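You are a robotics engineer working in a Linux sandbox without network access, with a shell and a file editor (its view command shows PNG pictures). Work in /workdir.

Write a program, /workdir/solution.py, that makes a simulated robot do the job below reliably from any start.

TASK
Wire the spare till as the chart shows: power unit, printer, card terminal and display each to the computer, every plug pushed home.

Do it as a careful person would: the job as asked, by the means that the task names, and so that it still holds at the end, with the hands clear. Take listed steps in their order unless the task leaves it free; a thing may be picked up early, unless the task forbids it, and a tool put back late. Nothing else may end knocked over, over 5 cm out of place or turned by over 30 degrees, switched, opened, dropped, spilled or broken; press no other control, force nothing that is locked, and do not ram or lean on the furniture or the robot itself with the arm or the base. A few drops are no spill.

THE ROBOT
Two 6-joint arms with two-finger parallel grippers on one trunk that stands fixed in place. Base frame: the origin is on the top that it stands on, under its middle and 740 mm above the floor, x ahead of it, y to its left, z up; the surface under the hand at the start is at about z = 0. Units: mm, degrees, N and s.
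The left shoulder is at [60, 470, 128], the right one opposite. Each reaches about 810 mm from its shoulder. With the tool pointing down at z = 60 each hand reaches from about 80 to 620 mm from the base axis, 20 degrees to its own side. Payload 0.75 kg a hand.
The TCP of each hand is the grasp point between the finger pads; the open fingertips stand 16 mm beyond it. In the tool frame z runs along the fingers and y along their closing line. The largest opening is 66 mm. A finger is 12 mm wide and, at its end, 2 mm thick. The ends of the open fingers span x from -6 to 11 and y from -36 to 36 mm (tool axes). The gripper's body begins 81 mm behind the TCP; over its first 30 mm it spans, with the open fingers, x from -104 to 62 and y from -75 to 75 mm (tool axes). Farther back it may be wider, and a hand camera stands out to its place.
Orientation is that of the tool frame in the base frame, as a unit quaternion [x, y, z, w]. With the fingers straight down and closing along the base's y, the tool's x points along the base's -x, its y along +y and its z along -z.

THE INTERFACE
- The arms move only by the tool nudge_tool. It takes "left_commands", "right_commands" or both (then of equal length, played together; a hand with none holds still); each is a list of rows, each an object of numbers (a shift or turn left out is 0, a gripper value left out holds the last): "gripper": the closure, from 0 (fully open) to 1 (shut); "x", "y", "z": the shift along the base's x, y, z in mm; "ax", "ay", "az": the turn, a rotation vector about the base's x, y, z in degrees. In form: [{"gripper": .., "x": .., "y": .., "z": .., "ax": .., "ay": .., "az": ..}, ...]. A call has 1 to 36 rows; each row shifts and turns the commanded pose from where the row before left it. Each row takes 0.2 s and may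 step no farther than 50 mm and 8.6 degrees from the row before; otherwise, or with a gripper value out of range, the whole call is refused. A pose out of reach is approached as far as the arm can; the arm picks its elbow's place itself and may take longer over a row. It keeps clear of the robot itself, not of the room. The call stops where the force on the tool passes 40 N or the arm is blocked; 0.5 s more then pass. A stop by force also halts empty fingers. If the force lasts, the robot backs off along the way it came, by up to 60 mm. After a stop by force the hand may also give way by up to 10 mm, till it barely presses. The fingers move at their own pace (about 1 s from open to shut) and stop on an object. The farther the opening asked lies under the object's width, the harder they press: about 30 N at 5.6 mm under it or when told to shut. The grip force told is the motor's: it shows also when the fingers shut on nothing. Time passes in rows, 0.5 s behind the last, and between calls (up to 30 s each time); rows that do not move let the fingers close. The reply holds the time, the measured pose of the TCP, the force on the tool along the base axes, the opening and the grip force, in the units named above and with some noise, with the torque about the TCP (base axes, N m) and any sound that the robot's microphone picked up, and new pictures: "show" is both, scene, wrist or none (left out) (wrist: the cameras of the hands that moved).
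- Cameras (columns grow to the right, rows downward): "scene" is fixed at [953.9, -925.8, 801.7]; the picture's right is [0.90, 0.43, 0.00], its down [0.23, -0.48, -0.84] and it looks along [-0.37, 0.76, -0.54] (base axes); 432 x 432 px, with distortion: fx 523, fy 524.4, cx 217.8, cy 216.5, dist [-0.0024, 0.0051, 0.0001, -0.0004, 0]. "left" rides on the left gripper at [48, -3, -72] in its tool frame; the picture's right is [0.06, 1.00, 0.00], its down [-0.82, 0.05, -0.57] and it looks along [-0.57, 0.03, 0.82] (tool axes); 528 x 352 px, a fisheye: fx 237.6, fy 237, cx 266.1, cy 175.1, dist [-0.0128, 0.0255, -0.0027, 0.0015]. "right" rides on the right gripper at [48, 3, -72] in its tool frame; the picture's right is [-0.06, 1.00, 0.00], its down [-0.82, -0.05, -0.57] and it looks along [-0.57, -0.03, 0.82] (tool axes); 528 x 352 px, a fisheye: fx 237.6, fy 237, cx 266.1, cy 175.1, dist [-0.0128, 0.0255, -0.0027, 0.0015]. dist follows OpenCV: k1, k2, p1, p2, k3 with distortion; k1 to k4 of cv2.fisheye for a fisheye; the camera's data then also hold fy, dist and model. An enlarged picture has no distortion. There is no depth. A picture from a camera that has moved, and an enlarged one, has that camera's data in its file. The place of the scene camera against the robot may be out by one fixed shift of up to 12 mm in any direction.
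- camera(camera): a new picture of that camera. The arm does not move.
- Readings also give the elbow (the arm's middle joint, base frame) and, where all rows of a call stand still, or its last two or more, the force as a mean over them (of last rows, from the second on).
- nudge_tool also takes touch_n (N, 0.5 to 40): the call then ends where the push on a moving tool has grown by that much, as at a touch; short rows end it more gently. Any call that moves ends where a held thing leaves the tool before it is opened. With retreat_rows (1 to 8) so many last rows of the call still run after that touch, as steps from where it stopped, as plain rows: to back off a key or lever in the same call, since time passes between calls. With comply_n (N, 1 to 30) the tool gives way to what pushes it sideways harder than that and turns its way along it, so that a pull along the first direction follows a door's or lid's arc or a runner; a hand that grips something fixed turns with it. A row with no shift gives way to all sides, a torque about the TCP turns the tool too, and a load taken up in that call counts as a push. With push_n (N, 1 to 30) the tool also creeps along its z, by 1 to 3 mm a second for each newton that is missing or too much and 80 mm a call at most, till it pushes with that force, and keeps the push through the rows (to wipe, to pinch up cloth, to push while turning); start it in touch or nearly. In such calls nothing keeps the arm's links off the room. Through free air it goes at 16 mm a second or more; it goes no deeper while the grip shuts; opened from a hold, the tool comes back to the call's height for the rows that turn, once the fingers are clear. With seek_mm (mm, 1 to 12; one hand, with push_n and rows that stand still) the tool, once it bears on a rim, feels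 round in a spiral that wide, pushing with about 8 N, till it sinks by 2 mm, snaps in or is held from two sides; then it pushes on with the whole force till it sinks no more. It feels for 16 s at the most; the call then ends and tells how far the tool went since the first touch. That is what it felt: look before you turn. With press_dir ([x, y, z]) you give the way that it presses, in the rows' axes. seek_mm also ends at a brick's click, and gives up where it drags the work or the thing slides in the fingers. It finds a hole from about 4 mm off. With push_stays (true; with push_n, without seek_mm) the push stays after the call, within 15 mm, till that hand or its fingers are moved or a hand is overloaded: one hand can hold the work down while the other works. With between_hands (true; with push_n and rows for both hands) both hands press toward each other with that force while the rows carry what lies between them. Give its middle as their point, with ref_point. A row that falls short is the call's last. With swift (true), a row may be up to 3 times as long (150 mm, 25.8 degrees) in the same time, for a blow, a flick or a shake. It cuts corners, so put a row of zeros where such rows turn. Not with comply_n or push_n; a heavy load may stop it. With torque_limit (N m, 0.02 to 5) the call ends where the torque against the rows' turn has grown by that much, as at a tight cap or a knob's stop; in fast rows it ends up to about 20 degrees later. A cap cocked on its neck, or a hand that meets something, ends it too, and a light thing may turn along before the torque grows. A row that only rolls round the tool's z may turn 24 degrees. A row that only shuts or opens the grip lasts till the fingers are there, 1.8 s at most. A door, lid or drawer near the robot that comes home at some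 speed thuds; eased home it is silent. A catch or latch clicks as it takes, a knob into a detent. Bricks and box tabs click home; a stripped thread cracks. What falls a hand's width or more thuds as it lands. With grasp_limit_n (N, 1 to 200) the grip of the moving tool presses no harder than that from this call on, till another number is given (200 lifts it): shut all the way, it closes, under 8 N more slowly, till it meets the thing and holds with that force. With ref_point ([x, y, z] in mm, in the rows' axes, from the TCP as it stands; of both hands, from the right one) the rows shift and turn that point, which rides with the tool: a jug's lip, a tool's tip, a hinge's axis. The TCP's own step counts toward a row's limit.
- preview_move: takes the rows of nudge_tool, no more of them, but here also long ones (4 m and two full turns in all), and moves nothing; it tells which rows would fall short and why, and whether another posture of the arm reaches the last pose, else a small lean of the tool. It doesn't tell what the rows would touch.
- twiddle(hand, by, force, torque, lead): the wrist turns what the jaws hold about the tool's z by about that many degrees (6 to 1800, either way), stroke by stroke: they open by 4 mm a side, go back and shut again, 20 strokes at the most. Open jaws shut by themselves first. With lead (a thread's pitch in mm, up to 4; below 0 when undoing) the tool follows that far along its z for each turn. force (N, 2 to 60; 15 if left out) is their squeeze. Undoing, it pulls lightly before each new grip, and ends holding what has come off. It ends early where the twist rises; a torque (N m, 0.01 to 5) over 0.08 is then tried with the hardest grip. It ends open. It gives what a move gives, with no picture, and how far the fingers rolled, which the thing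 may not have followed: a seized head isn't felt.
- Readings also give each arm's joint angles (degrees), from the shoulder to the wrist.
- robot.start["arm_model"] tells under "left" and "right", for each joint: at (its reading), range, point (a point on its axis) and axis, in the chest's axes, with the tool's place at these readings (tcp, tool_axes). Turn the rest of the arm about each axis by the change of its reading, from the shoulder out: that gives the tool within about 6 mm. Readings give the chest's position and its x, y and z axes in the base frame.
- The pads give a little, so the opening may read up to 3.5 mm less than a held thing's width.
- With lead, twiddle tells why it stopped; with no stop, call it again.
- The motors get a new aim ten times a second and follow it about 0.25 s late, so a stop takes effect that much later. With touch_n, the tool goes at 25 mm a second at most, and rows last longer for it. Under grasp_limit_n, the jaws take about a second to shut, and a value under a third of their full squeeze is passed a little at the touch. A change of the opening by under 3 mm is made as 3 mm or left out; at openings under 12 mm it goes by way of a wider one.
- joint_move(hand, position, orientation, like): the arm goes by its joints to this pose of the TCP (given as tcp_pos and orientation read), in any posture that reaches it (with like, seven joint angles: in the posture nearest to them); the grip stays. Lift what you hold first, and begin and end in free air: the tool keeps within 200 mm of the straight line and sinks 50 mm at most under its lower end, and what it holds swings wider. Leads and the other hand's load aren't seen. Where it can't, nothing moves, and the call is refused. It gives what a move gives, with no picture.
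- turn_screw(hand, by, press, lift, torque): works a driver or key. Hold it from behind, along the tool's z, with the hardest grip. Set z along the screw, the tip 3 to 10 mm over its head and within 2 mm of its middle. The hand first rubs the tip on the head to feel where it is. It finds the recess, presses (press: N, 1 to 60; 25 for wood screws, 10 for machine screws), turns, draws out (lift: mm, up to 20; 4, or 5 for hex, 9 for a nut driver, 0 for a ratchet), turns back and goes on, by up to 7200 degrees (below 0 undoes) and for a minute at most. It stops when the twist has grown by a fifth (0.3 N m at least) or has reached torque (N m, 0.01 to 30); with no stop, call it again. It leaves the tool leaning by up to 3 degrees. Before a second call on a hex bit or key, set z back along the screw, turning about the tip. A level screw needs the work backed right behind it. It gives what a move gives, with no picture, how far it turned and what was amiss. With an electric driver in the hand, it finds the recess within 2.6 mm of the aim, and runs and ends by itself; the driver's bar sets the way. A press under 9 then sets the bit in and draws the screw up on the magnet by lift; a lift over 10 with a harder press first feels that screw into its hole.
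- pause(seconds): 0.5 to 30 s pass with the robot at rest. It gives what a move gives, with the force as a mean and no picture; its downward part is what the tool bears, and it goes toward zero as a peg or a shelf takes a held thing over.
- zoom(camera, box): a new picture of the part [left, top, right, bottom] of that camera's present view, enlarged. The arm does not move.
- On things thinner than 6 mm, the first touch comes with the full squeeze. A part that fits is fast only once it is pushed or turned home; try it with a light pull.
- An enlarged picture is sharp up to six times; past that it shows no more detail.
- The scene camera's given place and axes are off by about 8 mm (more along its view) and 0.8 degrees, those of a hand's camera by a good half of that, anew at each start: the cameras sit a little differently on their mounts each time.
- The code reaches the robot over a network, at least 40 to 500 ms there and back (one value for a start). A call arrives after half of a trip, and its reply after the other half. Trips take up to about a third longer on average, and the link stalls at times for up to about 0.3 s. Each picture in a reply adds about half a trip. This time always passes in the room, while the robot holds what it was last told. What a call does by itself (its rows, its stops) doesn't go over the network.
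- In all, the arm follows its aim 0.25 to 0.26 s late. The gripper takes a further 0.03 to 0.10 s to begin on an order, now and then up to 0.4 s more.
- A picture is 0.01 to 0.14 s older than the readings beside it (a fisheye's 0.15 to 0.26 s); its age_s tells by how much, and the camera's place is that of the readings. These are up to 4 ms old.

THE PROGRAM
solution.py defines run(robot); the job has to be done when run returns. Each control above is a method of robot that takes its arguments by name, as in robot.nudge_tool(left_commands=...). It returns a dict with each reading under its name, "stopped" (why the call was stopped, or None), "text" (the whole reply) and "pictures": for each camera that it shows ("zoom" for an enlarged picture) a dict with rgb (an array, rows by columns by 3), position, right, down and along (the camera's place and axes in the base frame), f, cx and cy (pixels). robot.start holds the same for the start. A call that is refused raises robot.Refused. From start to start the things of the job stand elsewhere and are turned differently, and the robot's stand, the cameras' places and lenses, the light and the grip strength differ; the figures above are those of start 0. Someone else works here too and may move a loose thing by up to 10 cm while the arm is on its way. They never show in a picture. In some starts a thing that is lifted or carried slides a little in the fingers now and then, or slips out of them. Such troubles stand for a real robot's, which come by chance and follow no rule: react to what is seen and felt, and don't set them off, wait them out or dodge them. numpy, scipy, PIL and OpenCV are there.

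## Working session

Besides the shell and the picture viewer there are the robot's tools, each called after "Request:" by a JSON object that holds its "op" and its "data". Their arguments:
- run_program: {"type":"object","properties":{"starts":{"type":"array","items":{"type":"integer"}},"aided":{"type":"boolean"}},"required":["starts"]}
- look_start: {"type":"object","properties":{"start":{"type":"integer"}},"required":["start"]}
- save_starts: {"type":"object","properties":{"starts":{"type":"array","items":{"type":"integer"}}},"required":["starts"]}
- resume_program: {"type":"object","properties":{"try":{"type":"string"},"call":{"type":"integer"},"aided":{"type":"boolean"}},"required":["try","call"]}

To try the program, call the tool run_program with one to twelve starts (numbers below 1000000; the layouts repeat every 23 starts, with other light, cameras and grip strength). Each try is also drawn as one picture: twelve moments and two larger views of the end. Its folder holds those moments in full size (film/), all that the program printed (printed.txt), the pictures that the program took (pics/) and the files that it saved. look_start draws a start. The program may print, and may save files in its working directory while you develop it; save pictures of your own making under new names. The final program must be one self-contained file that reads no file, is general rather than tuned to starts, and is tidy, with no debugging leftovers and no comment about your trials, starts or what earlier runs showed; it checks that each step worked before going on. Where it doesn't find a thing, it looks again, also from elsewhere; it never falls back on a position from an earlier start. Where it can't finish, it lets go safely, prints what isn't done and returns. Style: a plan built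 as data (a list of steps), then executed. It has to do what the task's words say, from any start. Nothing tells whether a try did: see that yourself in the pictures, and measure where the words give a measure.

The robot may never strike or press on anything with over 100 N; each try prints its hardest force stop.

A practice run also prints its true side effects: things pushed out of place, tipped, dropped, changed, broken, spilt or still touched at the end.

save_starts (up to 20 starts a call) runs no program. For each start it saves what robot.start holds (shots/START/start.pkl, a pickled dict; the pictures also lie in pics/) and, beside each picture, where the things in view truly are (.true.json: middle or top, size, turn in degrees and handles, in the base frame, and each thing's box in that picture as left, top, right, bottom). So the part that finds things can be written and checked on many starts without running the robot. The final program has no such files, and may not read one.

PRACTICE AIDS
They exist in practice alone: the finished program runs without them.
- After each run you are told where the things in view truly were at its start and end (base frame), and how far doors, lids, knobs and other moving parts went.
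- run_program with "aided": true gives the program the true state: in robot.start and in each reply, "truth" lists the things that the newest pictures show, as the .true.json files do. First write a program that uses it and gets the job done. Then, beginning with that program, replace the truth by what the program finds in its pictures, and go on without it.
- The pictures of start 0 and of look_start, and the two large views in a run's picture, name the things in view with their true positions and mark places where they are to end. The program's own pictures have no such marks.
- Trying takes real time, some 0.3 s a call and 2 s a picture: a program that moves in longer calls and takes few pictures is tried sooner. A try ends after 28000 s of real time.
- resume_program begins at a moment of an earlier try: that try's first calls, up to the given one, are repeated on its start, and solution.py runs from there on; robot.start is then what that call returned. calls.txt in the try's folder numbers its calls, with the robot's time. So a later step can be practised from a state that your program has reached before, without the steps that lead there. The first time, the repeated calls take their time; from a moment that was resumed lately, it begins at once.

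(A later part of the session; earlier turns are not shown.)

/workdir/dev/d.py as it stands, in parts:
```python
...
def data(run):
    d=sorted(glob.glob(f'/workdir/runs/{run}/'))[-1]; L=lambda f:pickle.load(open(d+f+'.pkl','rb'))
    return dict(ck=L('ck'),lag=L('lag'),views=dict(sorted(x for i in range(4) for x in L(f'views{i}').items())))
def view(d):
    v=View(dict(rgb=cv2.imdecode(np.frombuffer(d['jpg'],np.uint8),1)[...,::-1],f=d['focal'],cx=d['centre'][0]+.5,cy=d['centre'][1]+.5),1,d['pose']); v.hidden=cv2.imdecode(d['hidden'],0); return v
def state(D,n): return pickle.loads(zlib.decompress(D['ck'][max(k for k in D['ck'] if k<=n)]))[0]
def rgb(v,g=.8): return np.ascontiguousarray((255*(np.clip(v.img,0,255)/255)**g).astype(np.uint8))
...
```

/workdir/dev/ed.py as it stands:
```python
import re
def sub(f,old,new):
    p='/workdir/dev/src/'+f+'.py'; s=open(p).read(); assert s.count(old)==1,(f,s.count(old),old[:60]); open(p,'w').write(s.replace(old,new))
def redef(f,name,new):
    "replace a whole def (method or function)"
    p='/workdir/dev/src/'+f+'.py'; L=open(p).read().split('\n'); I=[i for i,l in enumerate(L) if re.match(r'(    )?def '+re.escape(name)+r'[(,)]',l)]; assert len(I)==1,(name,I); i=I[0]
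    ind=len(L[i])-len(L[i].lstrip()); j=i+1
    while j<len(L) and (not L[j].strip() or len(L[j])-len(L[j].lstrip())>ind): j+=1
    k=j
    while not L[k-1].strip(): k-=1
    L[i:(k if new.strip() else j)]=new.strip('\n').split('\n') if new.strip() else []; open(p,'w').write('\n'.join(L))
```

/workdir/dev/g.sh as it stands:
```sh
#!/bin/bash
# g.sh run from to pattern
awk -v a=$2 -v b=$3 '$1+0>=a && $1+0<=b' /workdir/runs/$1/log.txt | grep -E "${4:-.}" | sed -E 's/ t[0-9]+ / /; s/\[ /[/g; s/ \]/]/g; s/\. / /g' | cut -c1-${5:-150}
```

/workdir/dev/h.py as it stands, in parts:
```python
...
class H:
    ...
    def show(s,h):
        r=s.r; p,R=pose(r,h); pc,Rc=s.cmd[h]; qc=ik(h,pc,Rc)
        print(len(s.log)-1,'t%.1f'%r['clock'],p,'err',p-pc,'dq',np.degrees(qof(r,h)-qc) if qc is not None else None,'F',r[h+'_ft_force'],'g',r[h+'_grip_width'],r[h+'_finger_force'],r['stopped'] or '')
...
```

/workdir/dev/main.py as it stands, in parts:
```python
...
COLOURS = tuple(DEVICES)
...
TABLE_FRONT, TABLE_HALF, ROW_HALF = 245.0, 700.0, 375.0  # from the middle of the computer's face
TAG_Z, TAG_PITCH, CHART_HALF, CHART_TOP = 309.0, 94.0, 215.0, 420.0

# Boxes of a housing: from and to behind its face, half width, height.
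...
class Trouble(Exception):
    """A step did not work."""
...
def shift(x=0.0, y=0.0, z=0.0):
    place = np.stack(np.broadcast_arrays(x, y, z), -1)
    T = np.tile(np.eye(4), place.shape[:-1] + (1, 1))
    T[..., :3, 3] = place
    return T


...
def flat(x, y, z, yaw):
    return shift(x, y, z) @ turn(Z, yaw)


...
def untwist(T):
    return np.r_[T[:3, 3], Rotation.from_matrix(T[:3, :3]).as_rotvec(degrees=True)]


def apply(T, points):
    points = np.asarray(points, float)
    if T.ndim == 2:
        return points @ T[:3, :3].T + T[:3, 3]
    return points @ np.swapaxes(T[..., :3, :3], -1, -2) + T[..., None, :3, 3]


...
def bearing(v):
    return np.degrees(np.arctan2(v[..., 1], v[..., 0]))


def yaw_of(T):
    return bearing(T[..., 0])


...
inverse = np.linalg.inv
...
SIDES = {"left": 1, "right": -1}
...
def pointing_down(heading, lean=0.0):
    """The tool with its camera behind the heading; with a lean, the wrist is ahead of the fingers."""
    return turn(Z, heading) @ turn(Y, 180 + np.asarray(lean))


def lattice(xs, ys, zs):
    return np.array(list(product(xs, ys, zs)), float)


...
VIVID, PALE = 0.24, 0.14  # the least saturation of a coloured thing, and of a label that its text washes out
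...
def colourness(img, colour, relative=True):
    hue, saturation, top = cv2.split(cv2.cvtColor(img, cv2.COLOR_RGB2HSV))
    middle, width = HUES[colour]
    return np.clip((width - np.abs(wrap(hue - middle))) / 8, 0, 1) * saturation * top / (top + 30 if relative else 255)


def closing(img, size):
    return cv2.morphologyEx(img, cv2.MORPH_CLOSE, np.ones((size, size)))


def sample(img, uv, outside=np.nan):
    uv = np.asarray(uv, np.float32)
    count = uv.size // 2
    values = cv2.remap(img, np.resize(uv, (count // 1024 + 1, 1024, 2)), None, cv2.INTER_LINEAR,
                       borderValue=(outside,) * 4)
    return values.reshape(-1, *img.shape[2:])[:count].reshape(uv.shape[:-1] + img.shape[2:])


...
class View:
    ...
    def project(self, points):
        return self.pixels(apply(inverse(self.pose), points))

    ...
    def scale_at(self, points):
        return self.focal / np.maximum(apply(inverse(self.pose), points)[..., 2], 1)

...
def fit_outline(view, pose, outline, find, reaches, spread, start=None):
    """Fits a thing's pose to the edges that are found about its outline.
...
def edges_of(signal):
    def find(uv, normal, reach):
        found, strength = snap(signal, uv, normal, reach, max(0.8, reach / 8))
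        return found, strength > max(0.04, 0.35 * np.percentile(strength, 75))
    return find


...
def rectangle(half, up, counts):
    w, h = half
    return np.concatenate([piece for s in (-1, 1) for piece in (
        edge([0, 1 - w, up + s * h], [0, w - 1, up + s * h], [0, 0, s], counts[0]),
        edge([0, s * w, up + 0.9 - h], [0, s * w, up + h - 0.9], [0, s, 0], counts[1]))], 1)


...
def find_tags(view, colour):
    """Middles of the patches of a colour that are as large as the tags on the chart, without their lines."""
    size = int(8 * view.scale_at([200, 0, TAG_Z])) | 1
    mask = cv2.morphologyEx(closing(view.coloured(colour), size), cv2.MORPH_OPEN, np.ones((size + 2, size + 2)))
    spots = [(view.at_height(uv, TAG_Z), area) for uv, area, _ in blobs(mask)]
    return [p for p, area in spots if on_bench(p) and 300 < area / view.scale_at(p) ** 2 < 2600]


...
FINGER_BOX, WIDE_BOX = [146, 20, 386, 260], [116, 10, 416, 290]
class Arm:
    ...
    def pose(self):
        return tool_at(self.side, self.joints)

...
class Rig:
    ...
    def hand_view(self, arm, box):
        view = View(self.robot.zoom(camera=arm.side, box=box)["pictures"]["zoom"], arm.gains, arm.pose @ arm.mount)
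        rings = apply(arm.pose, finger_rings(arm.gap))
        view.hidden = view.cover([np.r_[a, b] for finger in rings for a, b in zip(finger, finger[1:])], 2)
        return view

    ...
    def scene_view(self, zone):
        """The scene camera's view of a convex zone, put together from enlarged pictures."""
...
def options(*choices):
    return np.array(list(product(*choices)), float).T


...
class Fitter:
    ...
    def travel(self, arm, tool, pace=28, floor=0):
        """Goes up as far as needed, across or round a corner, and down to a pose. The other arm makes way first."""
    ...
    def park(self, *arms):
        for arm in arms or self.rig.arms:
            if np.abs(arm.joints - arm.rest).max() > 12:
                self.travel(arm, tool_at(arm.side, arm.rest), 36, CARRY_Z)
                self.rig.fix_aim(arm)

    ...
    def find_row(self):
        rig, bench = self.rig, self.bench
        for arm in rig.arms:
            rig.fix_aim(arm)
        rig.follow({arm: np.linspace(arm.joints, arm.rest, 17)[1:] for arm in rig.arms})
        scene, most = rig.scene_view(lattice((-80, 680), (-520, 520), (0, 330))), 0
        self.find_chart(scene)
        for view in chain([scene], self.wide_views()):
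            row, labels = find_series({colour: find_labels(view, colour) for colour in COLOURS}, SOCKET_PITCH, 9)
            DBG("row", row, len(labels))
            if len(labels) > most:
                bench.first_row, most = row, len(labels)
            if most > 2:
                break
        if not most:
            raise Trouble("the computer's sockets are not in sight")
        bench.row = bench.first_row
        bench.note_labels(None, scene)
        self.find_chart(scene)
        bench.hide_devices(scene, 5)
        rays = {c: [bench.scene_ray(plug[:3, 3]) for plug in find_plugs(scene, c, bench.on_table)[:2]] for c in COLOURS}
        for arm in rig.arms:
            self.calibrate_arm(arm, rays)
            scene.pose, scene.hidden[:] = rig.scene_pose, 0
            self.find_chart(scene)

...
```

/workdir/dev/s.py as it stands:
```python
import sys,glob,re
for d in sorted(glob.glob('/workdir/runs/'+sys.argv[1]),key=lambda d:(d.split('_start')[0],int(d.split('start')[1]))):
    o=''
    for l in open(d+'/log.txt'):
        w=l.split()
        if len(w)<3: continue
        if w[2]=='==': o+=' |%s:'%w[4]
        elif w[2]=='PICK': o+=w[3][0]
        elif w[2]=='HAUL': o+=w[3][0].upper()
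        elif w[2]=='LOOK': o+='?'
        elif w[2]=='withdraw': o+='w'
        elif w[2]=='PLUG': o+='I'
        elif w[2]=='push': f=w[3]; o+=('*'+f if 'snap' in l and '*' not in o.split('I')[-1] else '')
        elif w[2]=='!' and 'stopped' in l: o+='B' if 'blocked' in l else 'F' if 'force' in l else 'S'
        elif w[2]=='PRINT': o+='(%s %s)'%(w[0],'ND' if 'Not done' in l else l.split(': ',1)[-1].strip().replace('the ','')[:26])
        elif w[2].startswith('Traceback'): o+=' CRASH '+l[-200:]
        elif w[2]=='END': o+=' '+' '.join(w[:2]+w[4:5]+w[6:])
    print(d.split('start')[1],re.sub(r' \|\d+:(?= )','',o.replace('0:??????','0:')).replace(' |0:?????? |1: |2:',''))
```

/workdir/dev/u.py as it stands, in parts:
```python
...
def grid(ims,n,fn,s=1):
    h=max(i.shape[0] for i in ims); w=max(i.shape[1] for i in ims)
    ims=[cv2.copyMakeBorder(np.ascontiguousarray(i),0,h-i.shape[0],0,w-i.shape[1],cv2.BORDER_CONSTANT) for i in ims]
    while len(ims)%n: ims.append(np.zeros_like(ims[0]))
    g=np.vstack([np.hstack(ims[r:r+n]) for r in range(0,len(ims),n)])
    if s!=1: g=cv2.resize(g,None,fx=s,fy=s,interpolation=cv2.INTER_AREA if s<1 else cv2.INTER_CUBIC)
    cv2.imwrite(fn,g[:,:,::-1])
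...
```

```bash
cd /workdir/dev; python s.py '056*' | cut -c1-900
```

```text
216  |4:L(115 fingers did not get cord a)LR |5:LR |6:R?L |7:R(410 fingers did not get cord a)R(473 fingers did not get cord a)R(542 fingers did not get cord a)R(603 fingers did not get cord a)(608 ND) |8:rlI*25.00BlI*20.00 |9:LF |10:?lIw*12.00lI*16.00 |11:?R |12:rlIBwBBBBwBwBBBBwBwBB*18.00rI*16.00 |13:?(1256 neither hand reaches socke)?(1270 neither hand reaches socke)?(1284 neither hand reaches socke)?(1298 neither hand reaches socke)(1300 ND) |14:???(1319 neither hand reaches socke)?(1333 neither hand reaches socke)?(1347 neither hand reaches socke)?(1361 neither hand reaches socke)?(1375 neither hand reaches socke)(1377 ND) |19:???(1405 neither hand reaches socke)?(1419 neither hand reaches socke)?(1433 neither hand reaches socke)(1435 ND) 1444 t1930 3676 376 filled 6
230  |4:RL |5:RL |6:LR |7:LR |8:rI*16.00rI*18 |9:R |10:rI*18rI*12.00 |11:L |12:lI*12lI*20.00 |13:L |14:lI*12.00lI*18 839 t1404 1871 160 filled 8
231  |4:RL |5:RL |6:LLR |7:rI*18rI*16.00 |8:LR |9:rI*16.00rI*16.00 |10:L |11:lI*20.00rrrI*18 |12:L |13:lI*12.00lI*18 889 t1337 1831 171 filled 8
232  |2:? |4:RL |5:RL |6:LR |7:rI*22.50rI*16.00 |8:LR |9:rI*16.00rI*12.00 |10:?L |11:lI*16.00lrI*18 |12:??L |13:lI*16.00lI*18 872 t1456 1912 176 filled 8
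233  |4:RL |5:RL |6:LR |7:rI*16.00rI*16.00 |8:LR |9:rI*16.00rI*16.00 |10:??L |11:lrI*18lI*18 |12:???L?L |13:llI*20.00lrI*18 984 t1516 2044 200 filled 8
234  |4:RL |5:RL |6:LR |7:rI*16.00rI*22 |8:LR |9:rI*20.00rI*16.00 |10:??L |11:lI*16.00lrIFw*12.00 |12:?L |13:llI*20.00lI*18 981 t1535 2006 180 filled 8
235  |4:RL |5:RL |6:LR |7:rI*12.00rI*18 |8:LR |9:rI*20.00rI*20.00 |10:L |11:lI*16.00l??rIrI*18 |12:L |13:lI*16.00lI*18 903 t1301 1847 166 filled 8
236  |4:RL |5:RL |6:LR |7:rI*12.00rI*16.00 |8:LR |9:rI*16.00rI*12.00 |10:L |11:rrI*18lI*16.00 |12:L |13:lI*12.00lI*18 892 t1409 1850 186 filled 8
239  |4:LFR |5:LR |6:RFL |7:R(326 fingers did not get cord a)R(403 fingers did not get cord a)R(465 fingers did not get cord a)R(544 fingers did not get cord a)(547 ND) |8:llI*20.00lF(652 stopped in row 7 (left han)lF(674 stopped in row 8 (left han)L(715 fingers did not get cord a)LlI*25.00 |9:LF |10:?lIB*18.00lI*20.00 |11:??R |12:rlIBB*18.00rI*25.00 |13:?(1139 neither hand reaches socke)?(1153 neither hand reaches socke)?(1167 neither hand reaches socke)?(1181 neither hand reaches socke)(1183 ND) |14:?(1195 neither hand reaches socke)?(1209 neither hand reaches socke)?(1223 neither hand reaches socke)?(1237 neither hand reaches socke)?(1251 neither hand reaches socke)(1253 ND) |19:?(1274 neither hand reaches socke)?(1288 neither hand reaches socke)?(1302 neither hand reaches socke)(1304 ND) 1313 t1908 3546 389 filled 6
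240  |4:RRL |5:RL |6:L?????????(280 lead is out of sight or ou)?????????(319 lead is out of sight or ou)?????????(364 lead is out of sight or ou)?????????(409 lead is out of sight or ou)(411 ND) |7:??????????????????(499 lead is out of sight or ou)??????????????????(577 lead is out of sight or ou)?????????(616 lead is out of sight or ou)?????????(655 lead is out of sight or ou)?????????(700 lead is out of sight or ou)(702 ND) |8:LR |9:rI*20.00rI*20.00 |10:???L |11:lI*20.00lrI*22 |12:???L |13:lI*12.00lI*18 |16:??l??????R(1312 fingers did not get cord a)r(1329 plug is not where it was s)???R(1386 fingers did not get cord a)(1391 ND) 1398 t2238 2555 278 filled 6
244  |1:S(67 stopped in row 11 (left ha)F(81 chart is not between finge)F(95 chart is not between finge)(95 ND) |4:RL |5:RL |6:LLLLS(338 stopped in row 2 (left han)LLLL |7:LRRR |8:rI*16.00rI*18 |9:(672 neither hand reaches socke)(679 neither hand reaches socke)(686 neither hand reaches socke)(693 neither hand reaches socke)(693 ND) |10:(700 neither hand reaches socke)(707 neither hand reaches socke)(714 neither hand reaches socke)(721 neither hand reaches socke)(728 neither hand reaches socke)(728 ND) |11:???L |12:lIFw*12.00lI*16.00 |13:?L |14:lI*16.00lI*12.00 |17:(1040 neither hand reaches socke)(1047 neither hand reaches socke)(1054 neither hand reaches socke)(1054 ND) |20:F(1068 chart is not between finge)(1082 chart is not between finge)(1096 chart is not between finge)(1110 chart is not between finge)(1110 ND) 1117 t1755 2270 245 filled 6
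246  |4:RL |5:RL |6:LR |7:LR |8:rI*20.00rI*16.00 |9:?R |10:rI*18rI*20.00 |11:L |12:lI*18lI*8.00 |13:L |14:lI*16.00lI*12.00 888 t1296 1791 178 filled 8
```

```bash
cd /workdir/dev; ./g.sh 056_start244 1 100 'chart|row|!|PRINT|matched|cal' 210 | awk '!s[$0]++'; echo; ./g.sh 056_start240 195 285 'survey|HAUL|cord|pinch|PRINT|chart' 170;  ./g.sh 056_start240 1 60 'chart|matched|cal' 170; python d.py 056_start240 2 0.8 scene 150 290
```

```text
15 chart [121.8 -130.2 0 0 0 -3.7]
15 row [415.7 -14.3 0 0 0 0.] 4
15 cal 8 [0.3 4.2 11.1 -0.4 0 -0 0 0 0 0 0 0 0 0 0 0 0 0.] [421.8 0.8 0.] [-311.4 -196.5 181.1 301.6]
15 chart [146.8 -93.8 0 0 0 -3.1]
31 matched 16 18
31 cal 24 [2.8 4.8 12.9 -0.4 -0.1 -0.1 -0.4 0 0.1 1.8 1.7 3.7 0 0 0 0 0 0.] [421.5 1 0.2] [-310.8 -196.1 180.7 300.8]
31 chart [148.2 -92.6 0 0 0 -2.9]
49 matched 18 22
49 cal 42 [2.2 2.7 13.5 -0.4 0 0.1 -0.7 -0 0.1 1.8 1.7 3.6 0.9 -0 0.2 -3 1.8 -3.8] [419.5 -1.3 -0.] [-311.3 -196 181 301.3]
49 chart [144.8 -94.3 0 0 0 -3.2]
49 == STEP 1 stand the chart clear of the arms
54 chart [145.6 -93.1 0 0 0 -3.5]
61 ! stopped in row 11 (left hand): the held thing left the tool; the commanded pose is now the measured one
67 PRINT Setback in trying to stand the chart clear of the arms: stopped in row 11 (left hand): the held thing left the tool; the commanded pose is now the measured one
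70 chart [145.6 -93.1 0 0 0 -3.5]
76 ! stopped in row 5 (left hand): the force on the tool passed its limit at 40 N (the readings are from after the stop); the commanded pose is now the measured one
81 PRINT Setback in trying to stand the chart clear of the arms: the chart is not between the fingers
84 chart [145.6 -93.1 0 0 0 -3.5]
90 ! stopped in row 5 (left hand): the force on the tool passed its limit at 40 N (the readings are from after the stop); the commanded pose is now the measured one
95 PRINT Setback in trying to stand the chart clear of the arms: the chart is not between the fingers
95 PRINT Not done

196 pinched 2.10 [4.2 -1.8 -0.9] [-5.3 7.6 4.9]
211 survey blue ([631 108 277.] [584 102 277.]) (1643 1436 0 816)
211 HAUL left blue 1.92 0.14 [576.3 329.5] [3.4 -90 0.] to [283 328 60.] False
217 cord [0 2 0.] 0.73
226 pinched 2.50 [1.1 -1.1 0.5] [-1.5 -0.1 11.3]
242 survey blue () (1644 0 0 815)
247 survey blue () (2025 0 63 1303)
253 survey blue ([249 336 62.]) (2025 231 63 1303)
259 survey blue ([249 336 62.]) (2304 231 613 1911)
262 survey blue ([249 336 62.]) (2304 231 1446 2801)
265 survey blue ([249 336 62.]) (2736 231 1446 2801)
268 survey blue ([249 336 62.]) (2825 231 1453 3369)
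274 survey blue ([249 336 62.]) (2825 231 1453 3369)
277 survey blue ([249 336 62.]) (2825 231 1453 3369)
280 survey blue ([249 336 62.]) (2825 231 1453 3369)
280 PRINT Setback in trying to lay the blue lead before its sockets: the lead is out of sight or out of reach
15 chart None
15 cal 8 [0.2 1.7 5.2 -0.3 0 -0.1 0 0 0 0 0 0 0 0 0 0 0 0.] [420.3 -81.5 0.5] [-311.8 -196.2 181.2 302.2]
15 chart None
31 matched 15 16
31 cal 23 [-4.8 3.5 -7.1 -0.6 0.9 0.4 1.7 0 -0.2 -6.6 0 -5 0 0 0 0 0 0.] [426.3 -52.1 -0.2] [-303.2 -191.1 177.5 295.8]
31 chart None
49 matched 15 15
49 cal 38 [-3.8 5.9 -9.3 -0.5 0.7 0.2 2 -0 -0.2 -6.7 0.2 -5 0.4 0.2 0.1 -1.6 -0.2 5.] [427 -52.8 -0.2] [-309.2 -194.4 178.5 297.2]
49 chart None
49 == STEP 1 stand the chart clear of the arms
58 cal 38 [-3.8 5.9 -9.3 -0.5 0.7 0.2 2 -0 -0.2 -6.7 0.2 -5 0.4 0.2 0.1 -1.6 -0.2 5.] [427 -52.8 -0.2] [-309.2 -194.4 178.5 297.2]
```

View /workdir/runs/056_start240/film.png

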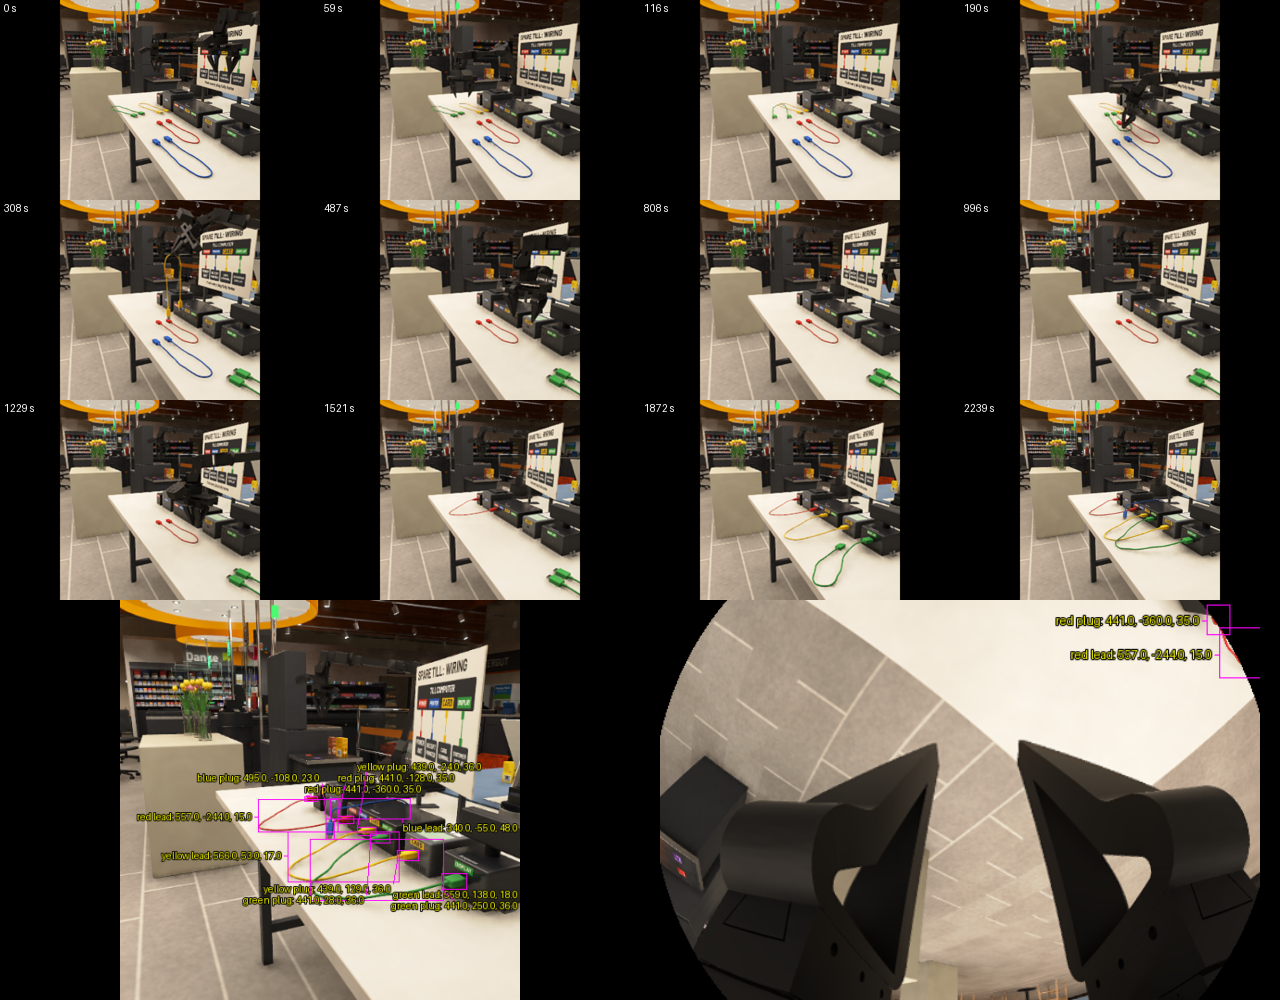

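```bash
cd /workdir/dev; cat > t1.py <<'E'
from d import *
ims=[]
for run,ns in (('056_start240',(15,)),('056_start244',(54,70,84))):
    D=data(run)
    for n in ns:
        v=view(D['views'][n]); v.pose=state(D,100).rig.scene_pose; im=rgb(v)
        print(run,n,v.pose[:3,3],{c:np.round(find_tags(v,c))[...,:2].tolist() for c in COLOURS})
        for c in COLOURS:
            for p in find_tags(v,c): cv2.circle(im,tuple(v.project(p).astype(int)),12,(255,0,255),4)
        ims.append(cv2.resize(im[:1300],(700,526),interpolation=cv2.INTER_AREA))
grid(ims,2,'../v/a.png',1)
E
python t1.py; grep -c "chart None" ../runs/0{37,38,46,49,55,56}*/log.txt | grep -v ":0"
```

```text
056_start240 15 [861.19 671.35 306.91] {'red': [], 'blue': [], 'yellow': [], 'green': []}
056_start244 54 [696.01 684.59 656.65] {'red': [[145.0, -59.0], [140.0, -234.0], [-25.0, -285.0]], 'blue': [[145.0, -142.0]], 'yellow': [[150.0, -48.0]], 'green': [[152.0, 17.0]]}
056_start244 70 [696.01 684.59 656.65] {'red': [[124.0, -153.0]], 'blue': [[123.0, -57.0]], 'yellow': [], 'green': []}
056_start244 84 [696.01 684.59 656.65] {'red': [[127.0, -152.0], [-55.0, -305.0]], 'blue': [[125.0, -57.0]], 'yellow': [], 'green': []}
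../runs/049_start222/log.txt:1
../runs/049_start224/log.txt:2
../runs/055_start238/log.txt:1
../runs/055_start240/log.txt:4
../runs/055_start245/log.txt:1
../runs/056_start240/log.txt:4
```

View /workdir/v/a.png

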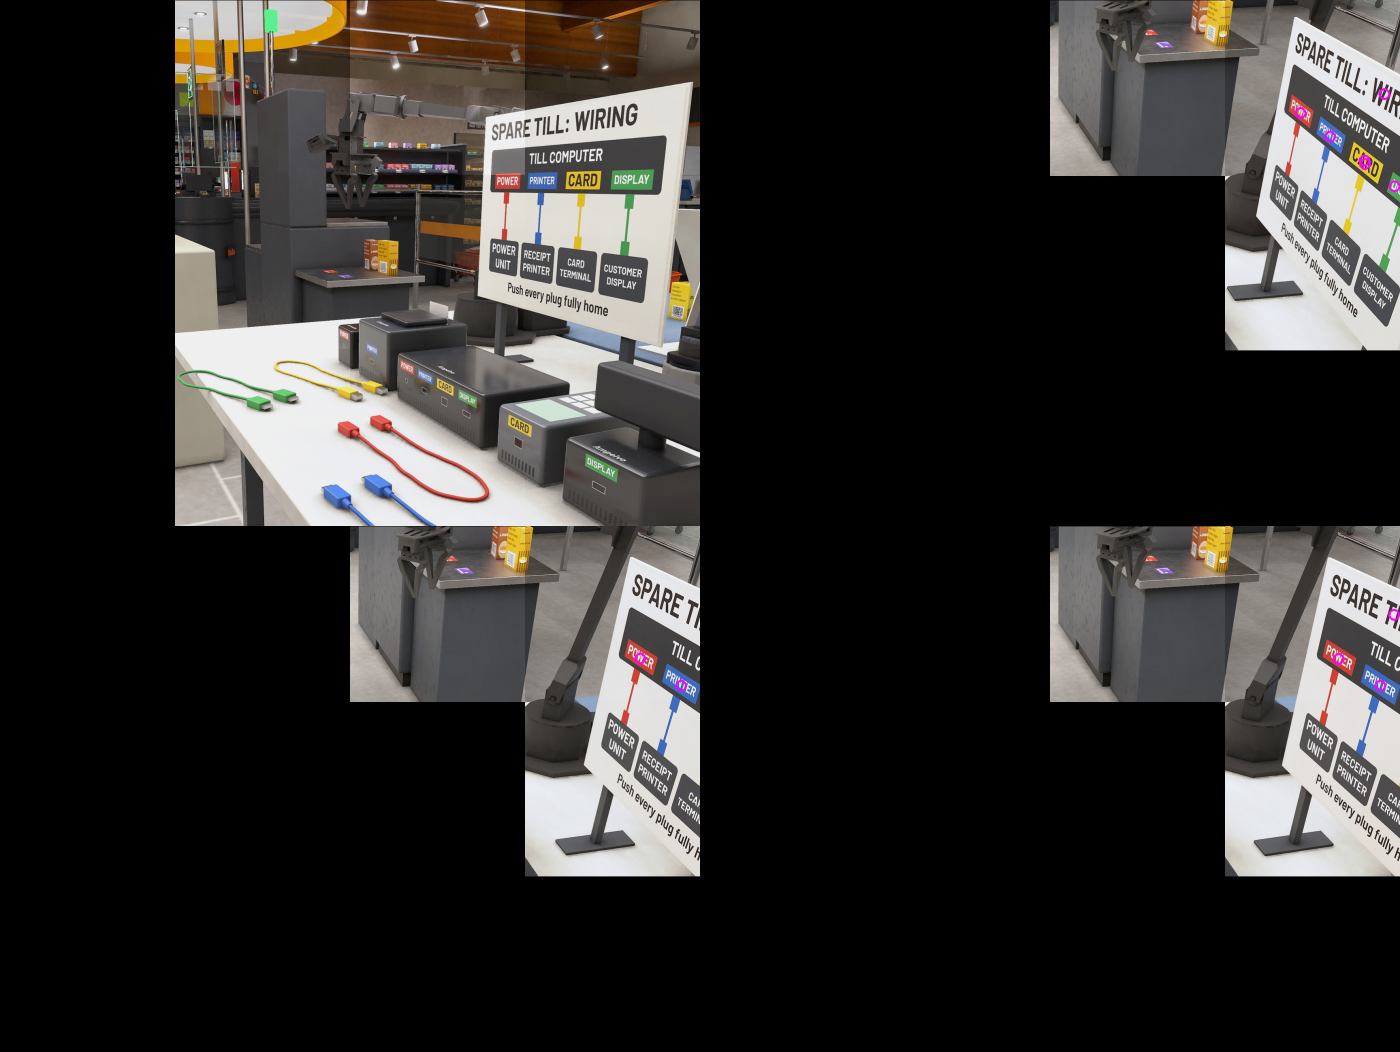

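```bash
cd /workdir/dev; cat > t1.py <<'E'
from d import *
ims=[]
for run,T in (('056_start230',(169,-50,86)),('056_start235',(176,-150,84)),('056_start231',(150,80,92)),('056_start240',(168,-125,88))):
    D=data(run); n=min(D['views']); v=view(D['views'][n]); E=state(D,1e9); v.pose=E.rig.scene_pose; C=flat(T[0],T[1],0,T[2]-90)@shift(3)
    print(v.pose[:3,3], None if state(D,60).bench.chart is None else untwist(state(D,55).bench.chart))
    yy,zz=np.meshgrid(np.arange(-230,230,.5),np.arange(440,90,-.5))
    im=np.ascontiguousarray(sample(v.img,v.project(apply(C,np.stack([0*yy,yy,zz],-1))),0))
    for c in COLOURS:
        m=closing((colourness(im,c,False)>.5*np.percentile(colourness(im,c,False),99.5)).astype(np.uint8),3)
        def box(z0,z1):
            r=m[int((440-z1)*2):int((440-z0)*2)]; u=np.nonzero(r.mean(0)>.3)[0]; return (u.min()/2-230,u.max()/2-230) if len(u) else None
        w=cv2.morphologyEx(m,cv2.MORPH_CLOSE,np.ones((1,60))).sum(1)/2; lv=np.digitize(w,(2,10,40)); ch=np.nonzero(np.diff(lv))[0]
        print(run,c,box(295,322),box(270,280),box(240,255),box(208,220),[(440-i/2-.25,int(lv[i+1])) for i in ch.tolist()][:9])
    ims.append(im.clip(0,255).astype(np.uint8))
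grid(ims,2,'../v/a.png',.6)
E
python t1.py | sed 's/np.float64//g'
```

```text
[1340.56 -924.84 1209.06] [185.92 -52.09   0.     0.     0.    -3.62]
056_start230 red ((-165.5), (-93.0)) ((-137.0), (-122.0)) ((-131.0), (-127.5)) ((-137.0), (-122.0)) [(316.75, 2), (316.25, 3), (291.25, 0), (286.25, 1), (285.75, 2), (267.25, 1), (224.75, 2), (206.75, 0)]
056_start230 blue ((-72.0), (0.5)) ((-43.5), (-29.0)) ((-37.5), (-34.5)) ((-43.5), (-29.0)) [(316.25, 3), (291.25, 0), (285.75, 2), (267.25, 1), (224.25, 2), (206.25, 0)]
056_start230 yellow ((21.0), (93.5)) ((50.0), (65.0)) ((55.5), (59.0)) ((49.5), (65.0)) [(316.25, 3), (290.75, 0), (285.75, 2), (267.25, 1), (224.75, 2), (206.25, 0)]
056_start230 green ((114.5), (186.5)) ((143.0), (158.0)) ((149.0), (152.5)) ((143.0), (158.0)) [(316.25, 3), (290.75, 0), (285.75, 2), (267.25, 1), (224.25, 2), (206.25, 0)]
[1227.18 -898.89  747.66] [ 192.71 -153.95    0.      0.      0.     -5.87]
056_start235 red ((-166.5), (-94.5)) ((-138.0), (-123.0)) ((-132.0), (-128.5)) ((-137.5), (-123.0)) [(320.25, 3), (295.25, 0), (289.75, 2), (271.25, 1), (228.25, 2), (210.25, 0)]
056_start235 blue ((-73.0), (-1.0)) ((-44.5), (-30.0)) ((-38.5), (-35.5)) ((-44.5), (-30.0)) [(320.25, 3), (295.25, 0), (289.75, 2), (271.25, 1), (228.75, 2), (210.75, 1), (210.25, 0)]
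056_start235 yellow ((20.0), (92.0)) ((48.5), (63.5)) ((54.5), (58.0)) ((48.5), (63.5)) [(320.75, 3), (295.25, 0), (290.25, 2), (271.75, 1), (228.75, 2), (210.75, 0)]
056_start235 green ((113.0), (185.0)) ((142.0), (156.5)) ((148.0), (151.0)) ((142.0), (156.5)) [(320.75, 3), (295.75, 0), (290.25, 2), (271.75, 1), (229.25, 2), (211.25, 1), (210.75, 0)]
[ 1268.05 -1214.58  1071.54] [161.94  78.26   0.     0.     0.     2.99]
056_start231 red ((-164.5), (-92.5)) ((-136.0), (-121.5)) ((-130.0), (-127.0)) ((-135.5), (-121.0)) [(319.25, 3), (310.75, 2), (310.25, 3), (293.75, 0), (288.75, 2), (270.25, 1), (227.75, 2), (209.75, 0)]
056_start231 blue ((-230.0), (0.5)) ((-228.5), (-28.5)) ((-36.5), (-34.0)) ((-42.5), (-28.5)) [(417.75, 2), (319.25, 3), (293.75, 2), (267.75, 1), (263.25, 2), (260.25, 1), (227.75, 2), (209.75, 0)]
056_start231 yellow ((21.5), (94.0)) ((50.0), (65.0)) ((56.0), (59.5)) ((50.0), (65.0)) [(319.25, 3), (294.25, 0), (289.25, 2), (270.25, 1), (228.25, 2), (209.75, 0)]
056_start231 green ((114.0), (187.0)) ((143.5), (157.5)) ((149.5), (152.0)) ((143.5), (157.5)) [(319.75, 2), (319.25, 3), (310.75, 2), (309.75, 3), (294.25, 0), (289.25, 1), (288.75, 2), (270.75, 1), (228.25, 2)]
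[859.05 677.46 305.25] None
056_start240 red ((-189.5), (-117.5)) ((-161.5), (-146.5)) ((-155.5), (-152.0)) ((-161.5), (-147.0)) [(323.75, 3), (299.25, 0), (293.25, 2), (274.75, 1), (232.75, 2), (214.25, 0), (203.25, 2), (190.75, 1), (177.75, 0)]
056_start240 blue ((-96.5), (-24.5)) ((-68.0), (-53.5)) ((-62.0), (-59.0)) ((-68.0), (-54.0)) [(323.75, 3), (299.25, 0), (293.25, 2), (275.25, 1), (232.75, 2), (214.25, 0), (104.75, 2), (104.25, 0)]
056_start240 yellow ((-3.0), (68.5)) ((25.0), (40.5)) ((30.5), (34.5)) ((25.0), (40.0)) [(323.75, 3), (299.25, 0), (293.75, 1), (293.25, 2), (274.75, 1), (232.75, 2), (214.25, 0), (192.75, 1), (191.75, 2)]
056_start240 green ((90.0), (162.0)) ((118.5), (133.5)) ((124.0), (127.5)) ((118.0), (133.0)) [(323.75, 3), (299.25, 0), (293.25, 2), (274.75, 1), (232.75, 2), (214.25, 0)]
```

View /workdir/v/a.png

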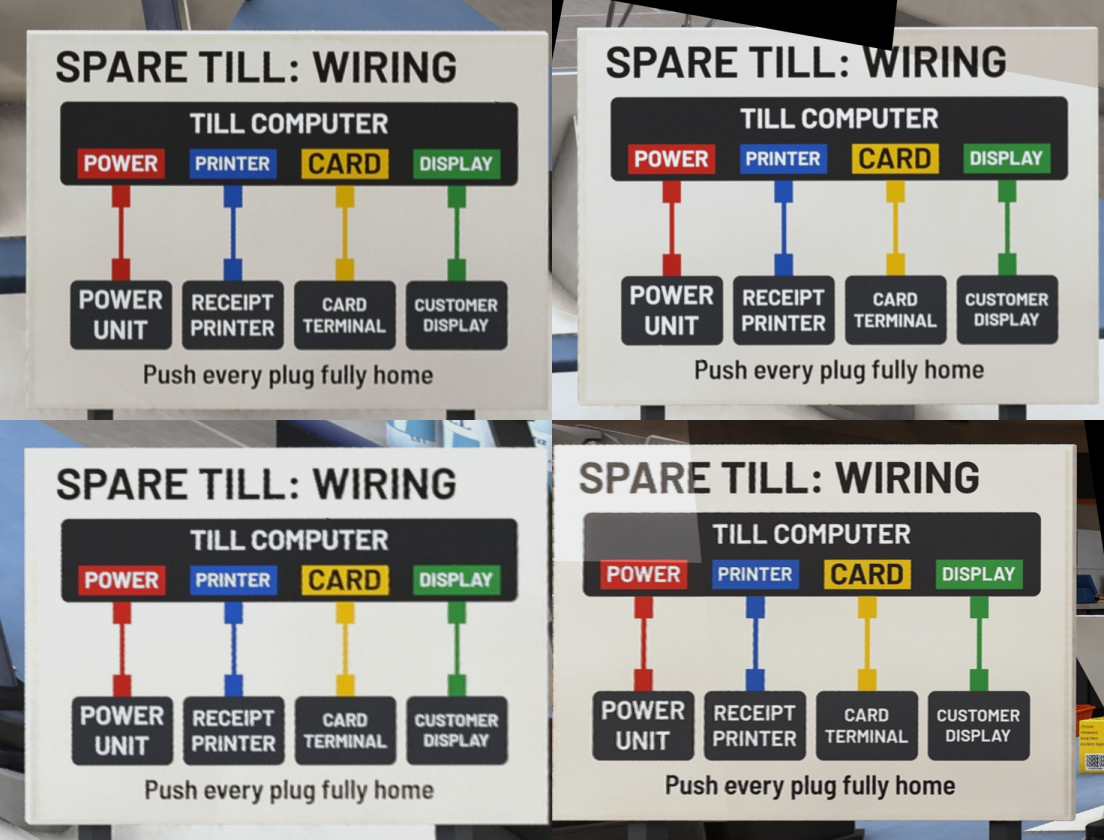

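```bash
cd /workdir/dev; grep -n "TAG_\|find_series\|find_tags" src/*.py | cut -c1-120; cat > e.py <<'E'
from ed import *
sub('a_base','TAG_Z, TAG_PITCH, CHART_HALF, CHART_TOP = 309.0, 94.0, 215.0, 420.0\n','''CHART_HALF, CHART_TOP, CHART_PITCH = 215.0, 420.0, 93.3
CHART_MARKS = (((36, 12.5), 310.0), ((7.5, 9.2), 282.8), ((7.5, 9.2), 221.8))  # of each colour: half sizes, height
''')
redef('b_vision','find_tags','''
def find_chart(view):
    """The pose of the chart, which faces the table's middle, if enough of its coloured marks show."""
    columns = shift(y=(np.arange(len(COLOURS)) - 1.5) * CHART_PITCH)
    probes = [[0, side * (half[0] - 5), z] for half, z in CHART_MARKS for side in (-1, 1)]
    x, y, yaw = options(range(40, 580, 5), range(-320, 321, 5), range(-24, 25, 3))
    charts = flat(x, y, 0, yaw + 180 * (x > 300))
    tints = [closing(colourness(view.img, colour), int(view.focal / 200) | 1) for colour in COLOURS]
    covered = sum(sample(tint.clip(0, 2 * VIVID), view.project(apply(charts @ column, probes)), 0).sum(1)
                  for tint, column in zip(tints, columns))
    chart = charts[covered.argmax()]
    points, *ways = np.concatenate([rectangle(half, z, (int(half[0] / 2), 5)) for half, z in CHART_MARKS], 1)
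    outline = apply(columns, points).reshape(-1, 3), *np.tile(ways, (1, len(columns), 1))
    reaches = np.clip(view.scale_at(apply(chart, probes[0])) * np.array([8, 5, 3, 2]), 2, 40)
    chart, _, share = fit_outline(view, chart, lambda eye: outline, edges_of(np.max(tints, 0)), reaches,
                                  (15, 15, .1, .02, .02, 5))
    DBG("chartfit", chart, share)
    return flat(*chart[:2, 3], 0, yaw_of(chart)) @ shift(-3) if share > 0.3 else None
''')
redef('f_job','find_chart','''
    def chart_views(self):
        """The scene camera's view of where the chart may stand, and then each hand's from high up."""
        middle = apply(self.bench.row, [-280, 0, 0]) * [1, 0, 0]
        yield self.rig.scene_view(middle + lattice((-160, 160), (-400, 400), (200, 330)))
        for y, arm in product((400, 330), self.rig.arms):
            place = np.array([450 if middle[0] < 300 else 270, y * SIDES[arm.side], 380])
            self.travel(arm, shift(*place) @ pointing_down(bearing(middle - place), -45))
            view = self.rig.hand_view(arm, WIDE_BOX)
            self.park()
            yield view

    def locate_chart(self):
        self.park()
        for chart in map(find_chart, self.chart_views()):
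            if chart is not None:
                self.bench.chart = chart
                return
        raise Trouble("the chart is not in sight")
''')
E
python e.py; cat src/*.py > main.py; cat > t1.py <<'E'
from d import *
import time
M.DBG=lambda *a:OUT.append('%.2f'%a[2])
seen=set()
for run in sorted(glob.glob('/workdir/runs/0[345]*'))[::-1]:
    name=run.split('/')[-1]; st=name.split('start')[1]
    if st in seen: continue
    try: D=data(name)
    except Exception: continue
    if 0 not in D['ck'] or len(D['ck'])<20: continue
    seen.add(st); n1=sorted(D['ck'])[1]; O=state(D,n1); OUT=[]; t=time.time()
    for n in [min(D['views'])]+([70] if st=='244' else []):
        v=view(D['views'][n]); c0=find_chart(v); v.pose=O.rig.scene_pose; c=find_chart(v)
        print(st,OUT,None if c is None else untwist(c)[[0,1,5]].round(1), None if c is None or O.bench.chart is None else untwist(inverse(O.bench.chart)@c)[[0,1,5]].round(1),'%.1f'%(time.time()-t),flush=True)
E
timeout 560 python t1.py | paste - -
```

```text
src/a_base.py:31:TAG_Z, TAG_PITCH, CHART_HALF, CHART_TOP = 309.0, 94.0, 215.0, 420.0
src/b_vision.py:267:def find_tags(view, colour):
src/b_vision.py:269:    size = int(8 * view.scale_at([200, 0, TAG_Z])) | 1
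src/b_vision.py:271:    spots = [(view.at_height(uv, TAG_Z), area) for uv, area, _ in blobs(mask)]
src/b_vision.py:279:def find_series(marks, pitch, slack):
src/f_job.py:281:            row, labels = find_series({colour: find_labels(view, colour) for colour in COLOURS}, SOCKET
src/f_job.py:336:        chart, members = find_series({colour: find_tags(view, colour) for colour in COLOURS}, TAG_PITCH
246 ['0.49', '0.73'] [138.9   9.7   2.1] [-7.8  5.4 -0.3] 1.7	244 ['0.37', '0.68'] [143.1 -98.5  -3.1] [-1.5 -4.3  0.1] 1.5
244 ['0.37', '0.68', '0.41', '0.41'] [117.6 -15.5   1. ] [-31.5  77.2   4.2] 2.9	240 ['0.15', '0.81'] [ 169.4 -136.1   -2.6] None 1.4
239 ['0.55', '0.60'] [ 471.6   42.9 -178.3] [-5.9 -3.6  0.2] 1.4	236 ['0.63', '0.65'] [ 135.7 -128.8    5.5] [-7.3  5.  -0.4] 1.4
235 ['0.44', '0.65'] [ 178.4 -143.7   -6. ] [-15.3   8.7  -0.1] 1.4	234 ['0.53', '0.60'] [137.  -67.1   1.6] [-7.  -5.   1.4] 1.5
233 ['0.31', '0.69'] [ 179.1 -188.3  -13.5] [-2.7 -4.9 -0.3] 1.4	232 ['0.46', '0.51'] [ 147.2 -144.5   -1.4] [-4.8 -5.2  1.6] 1.4
231 ['0.58', '0.62'] [156.6  84.    2.2] [-5.   6.  -0.8] 1.4	230 ['0.48', '0.61'] [178.  -46.3  -3.5] [-8.3  5.2  0.1] 1.4
216 ['0.53', '0.71'] [ 470.4   40.4 -178.7] [-8.5 -6.   0.9] 1.5	248 ['0.23', '0.71'] [ 153.6 -143.4    3.6] [-8.4 -7.1  0.3] 1.4
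247 ['0.54', '0.59'] [183.5  64.  -15.4] [-6.4 -5.2  0.5] 1.5	245 ['0.24', '0.62'] [ 167.6 -190.2   -0.7] [-9.7 -8.5  1.2] 1.4
243 ['0.36', '0.73'] [ 155.  -184.8    6.9] [-9.4 -9.5  1.9] 1.3	242 ['0.56', '0.55'] [153.   25.4  -7. ] [-6.5 -5.1  1. ] 1.4
241 ['0.65', '0.72'] [146.6  81.8   4.9] [-7.1  9.2 -1.9] 1.3	238 ['0.21', '0.70'] [142.8 -25.7  -2.2] [-10.2 -10.2   1.4] 1.4
237 ['0.44', '0.71'] [ 182.1 -134.6    7.4] [-8.1  8.8 -0.7] 1.5	229 ['0.40', '0.74'] [ 158.9 -110.     8.3] [-8.6 -5.1  0.4] 1.4
228 ['0.64', '0.67'] [217.7  12.1   3.9] [-4.8 -0.7  0. ] 1.4	227 ['0.08', '0.08'] None None 1.4
225 ['0.75', '0.78'] [ 152.9 -144.2    3.8] [-8.  -5.5  0.3] 1.4	224 ['0.24', '0.75'] [184.6  68.  -14.7] [-14.5   9.9  -0.4] 1.4
223 ['0.43', '0.73'] [142.    3.7   2. ] [-9.5 -7.4  1.4] 1.4	222 ['0.23', '0.59'] [ 170.2 -183.4   -1.5] [-9.   6.7 -0.8] 1.4
221 ['0.64', '0.76'] [144.5 -87.7  -3.1] [-13.6   2.5  -1.2] 1.4	220 ['0.41', '0.68'] [ 159.4 -180.     6. ] [-11.9 -10.9   1.3] 1.4
219 ['0.33', '0.55'] [150.8  22.7  -7.4] [-8.1 -6.8  0.2] 1.4	218 ['0.68', '0.77'] [147.7  79.1   5.1] [-9.6  8.7 -0.3] 1.4
217 ['0.34', '0.57'] [ 171.3 -130.6   -2.5] [-7.3 -5.9  0.1] 1.4	215 ['0.80', '0.81'] [142.7 -14.9  -2.3] [-17.1  13.1  -0.3] 1.4
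214 ['0.61', '0.73'] [ 178.2 -132.     7.1] [-15.   13.2  -0.6] 1.4	205 ['0.64', '0.74'] [216.5  13.5   4. ] [-4.8  1.6 -0.1] 1.4
213 ['0.67', '0.69'] [ 140.5 -137.9    5.6] [-3.1 -3.  -0.2] 1.4	212 ['0.66', '0.78'] [ 181.9 -147.4   -5.8] [-12.2   7.8  -1. ] 1.4
211 ['0.50', '0.50'] [132.8 -61.8   2.1] [-4.7  4.7 -0.8] 1.4	210 ['0.47', '0.65'] [ 179.9 -189.4  -13.3] [-3.1 -2.8  0.3] 1.4
209 ['0.37', '0.63'] [ 148.  -144.6   -1.6] [-8.1 -7.2  0.7] 1.4	208 ['0.70', '0.72'] [155.2  84.4   2.1] [-8.6  7.4 -0.5] 1.4
207 ['0.63', '0.81'] [174.9 -44.3  -4.3] [-10.9   9.8  -0.7] 1.4	206 ['0.65', '0.68'] [ 158.9 -102.1    7.7] [-9.7  6.9 -0.5] 1.4
204 ['0.12', '0.10'] None None 1.4	203 ['0.70', '0.76'] [191.4 -33.3   5.3] [-7.9  6.9 -0.8] 1.4
202 ['0.47', '0.67'] [ 148.7 -147.7    3.8] [-15.4 -12.5   2.4] 1.4	200 ['0.54', '0.69'] [142.4  10.    2.2] [-5.2  4.9 -1. ] 1.3
45 ['0.73', '0.71'] [158.5 -99.8   7.7] [-9.4  7.6 -0.8] 1.4	43 ['0.06', '0.05'] None None 1.4
39 ['0.76', '0.78'] [140.3  11.7   2.3] [-18.7  16.4  -1.1] 1.5	38 ['0.44', '0.77'] [ 179.7 -180.6   -0.4] [-6.5  4.7 -0.5] 1.3
37 ['0.38', '0.64'] [143.3 -85.9  -3. ] [-11.5   8.5  -0.4] 1.4	36 ['0.61', '0.79'] [ 144.7 -171.9    6.6] [-12.5  12.2  -0.2] 1.4
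35 ['0.62', '0.70'] [154.7  36.1  -7.3] [-10.5   6.9  -0.4] 1.5	34 ['0.41', '0.78'] [149.9  80.1   5. ] [-5.   6.  -0.9] 1.4
29 ['0.69', '0.78'] [ 139.  -138.5    5.7] [-5.5 -3.4  1. ] 1.4	28 ['0.53', '0.74'] [ 184.1 -152.4   -5.6] [-4.  -4.4  0.9] 1.5
25 ['0.58', '0.72'] [ 149.7 -143.4   -1.4] [-5.4 -4.8  0.7] 1.4	24 ['0.42', '0.65'] [156.2  79.2   1.7] [-8.7 -5.8 -0.1] 1.4
44 ['0.38', '0.76'] [210.5  17.5   3.7] [-15.9  12.4  -0.5] 1.4	42 ['0.44', '0.66'] [191.1 -40.7   5.4] [-11.6  -8.9   1.3] 1.4
```

```bash
cd /workdir/dev; grep -h " chart " ../runs/055_start227/log.txt | sed -n 4p; sed -i 's/(15, 15, .1, .02, .02, 5))/(15, 15, 0.7, .02, .02, 5))/' src/b_vision.py; cat src/*.py > main.py; sed -i "s/0\[345\]\*/056*/" t1.py; timeout 560 python t1.py | cut -d']' -f1,2 | paste - -;  cat > t2.py <<'E'
from d import *
D=data('055_start227'); v=view(D['views'][min(D['views'])]); print(find_chart(v)); cv2.imwrite('../v/a.png',cv2.resize(rgb(v),(600,600),interpolation=cv2.INTER_AREA)[...,::-1])
E
python t2.py
```

```text
45 t64 chart [ 91.4 -180. 0. 0. 0. -51.1]
246 ['0.72', '0.77'] [138.4  10.1   2.1	244 ['0.39', '0.71'] [146.6 -93.3  -3.3
244 ['0.39', '0.71', '0.40', '0.40'] [120.1 -12.1   0.9	240 ['0.14', '0.81'] [ 169.6 -135.9   -2.6
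239 ['0.64', '0.62'] [ 473.1   43.9 -178.3	236 ['0.65', '0.65'] [ 136.3 -129.2    5.5
235 ['0.57', '0.69'] [ 182.3 -146.7   -5.7	234 ['0.57', '0.59'] [134.9 -68.7   1.7
233 ['0.48', '0.70'] [ 178.4 -188.8  -13.5	232 ['0.67', '0.67'] [ 139.4 -152.3   -1.2
231 ['0.58', '0.57'] [155.3  85.6   2.1	230 ['0.59', '0.56'] [176.  -44.8  -3.6
216 ['0.72', '0.73'] [ 472.2   41.7 -178.6	
chartfit [[   0.88   -0.47   -0.    227.8 ]
 [   0.47    0.88    0.   -278.9 ]
 [  -0.     -0.      1.     -0.03]
 [   0.      0.      0.      1.  ]] 0.060897435897435896
None
```

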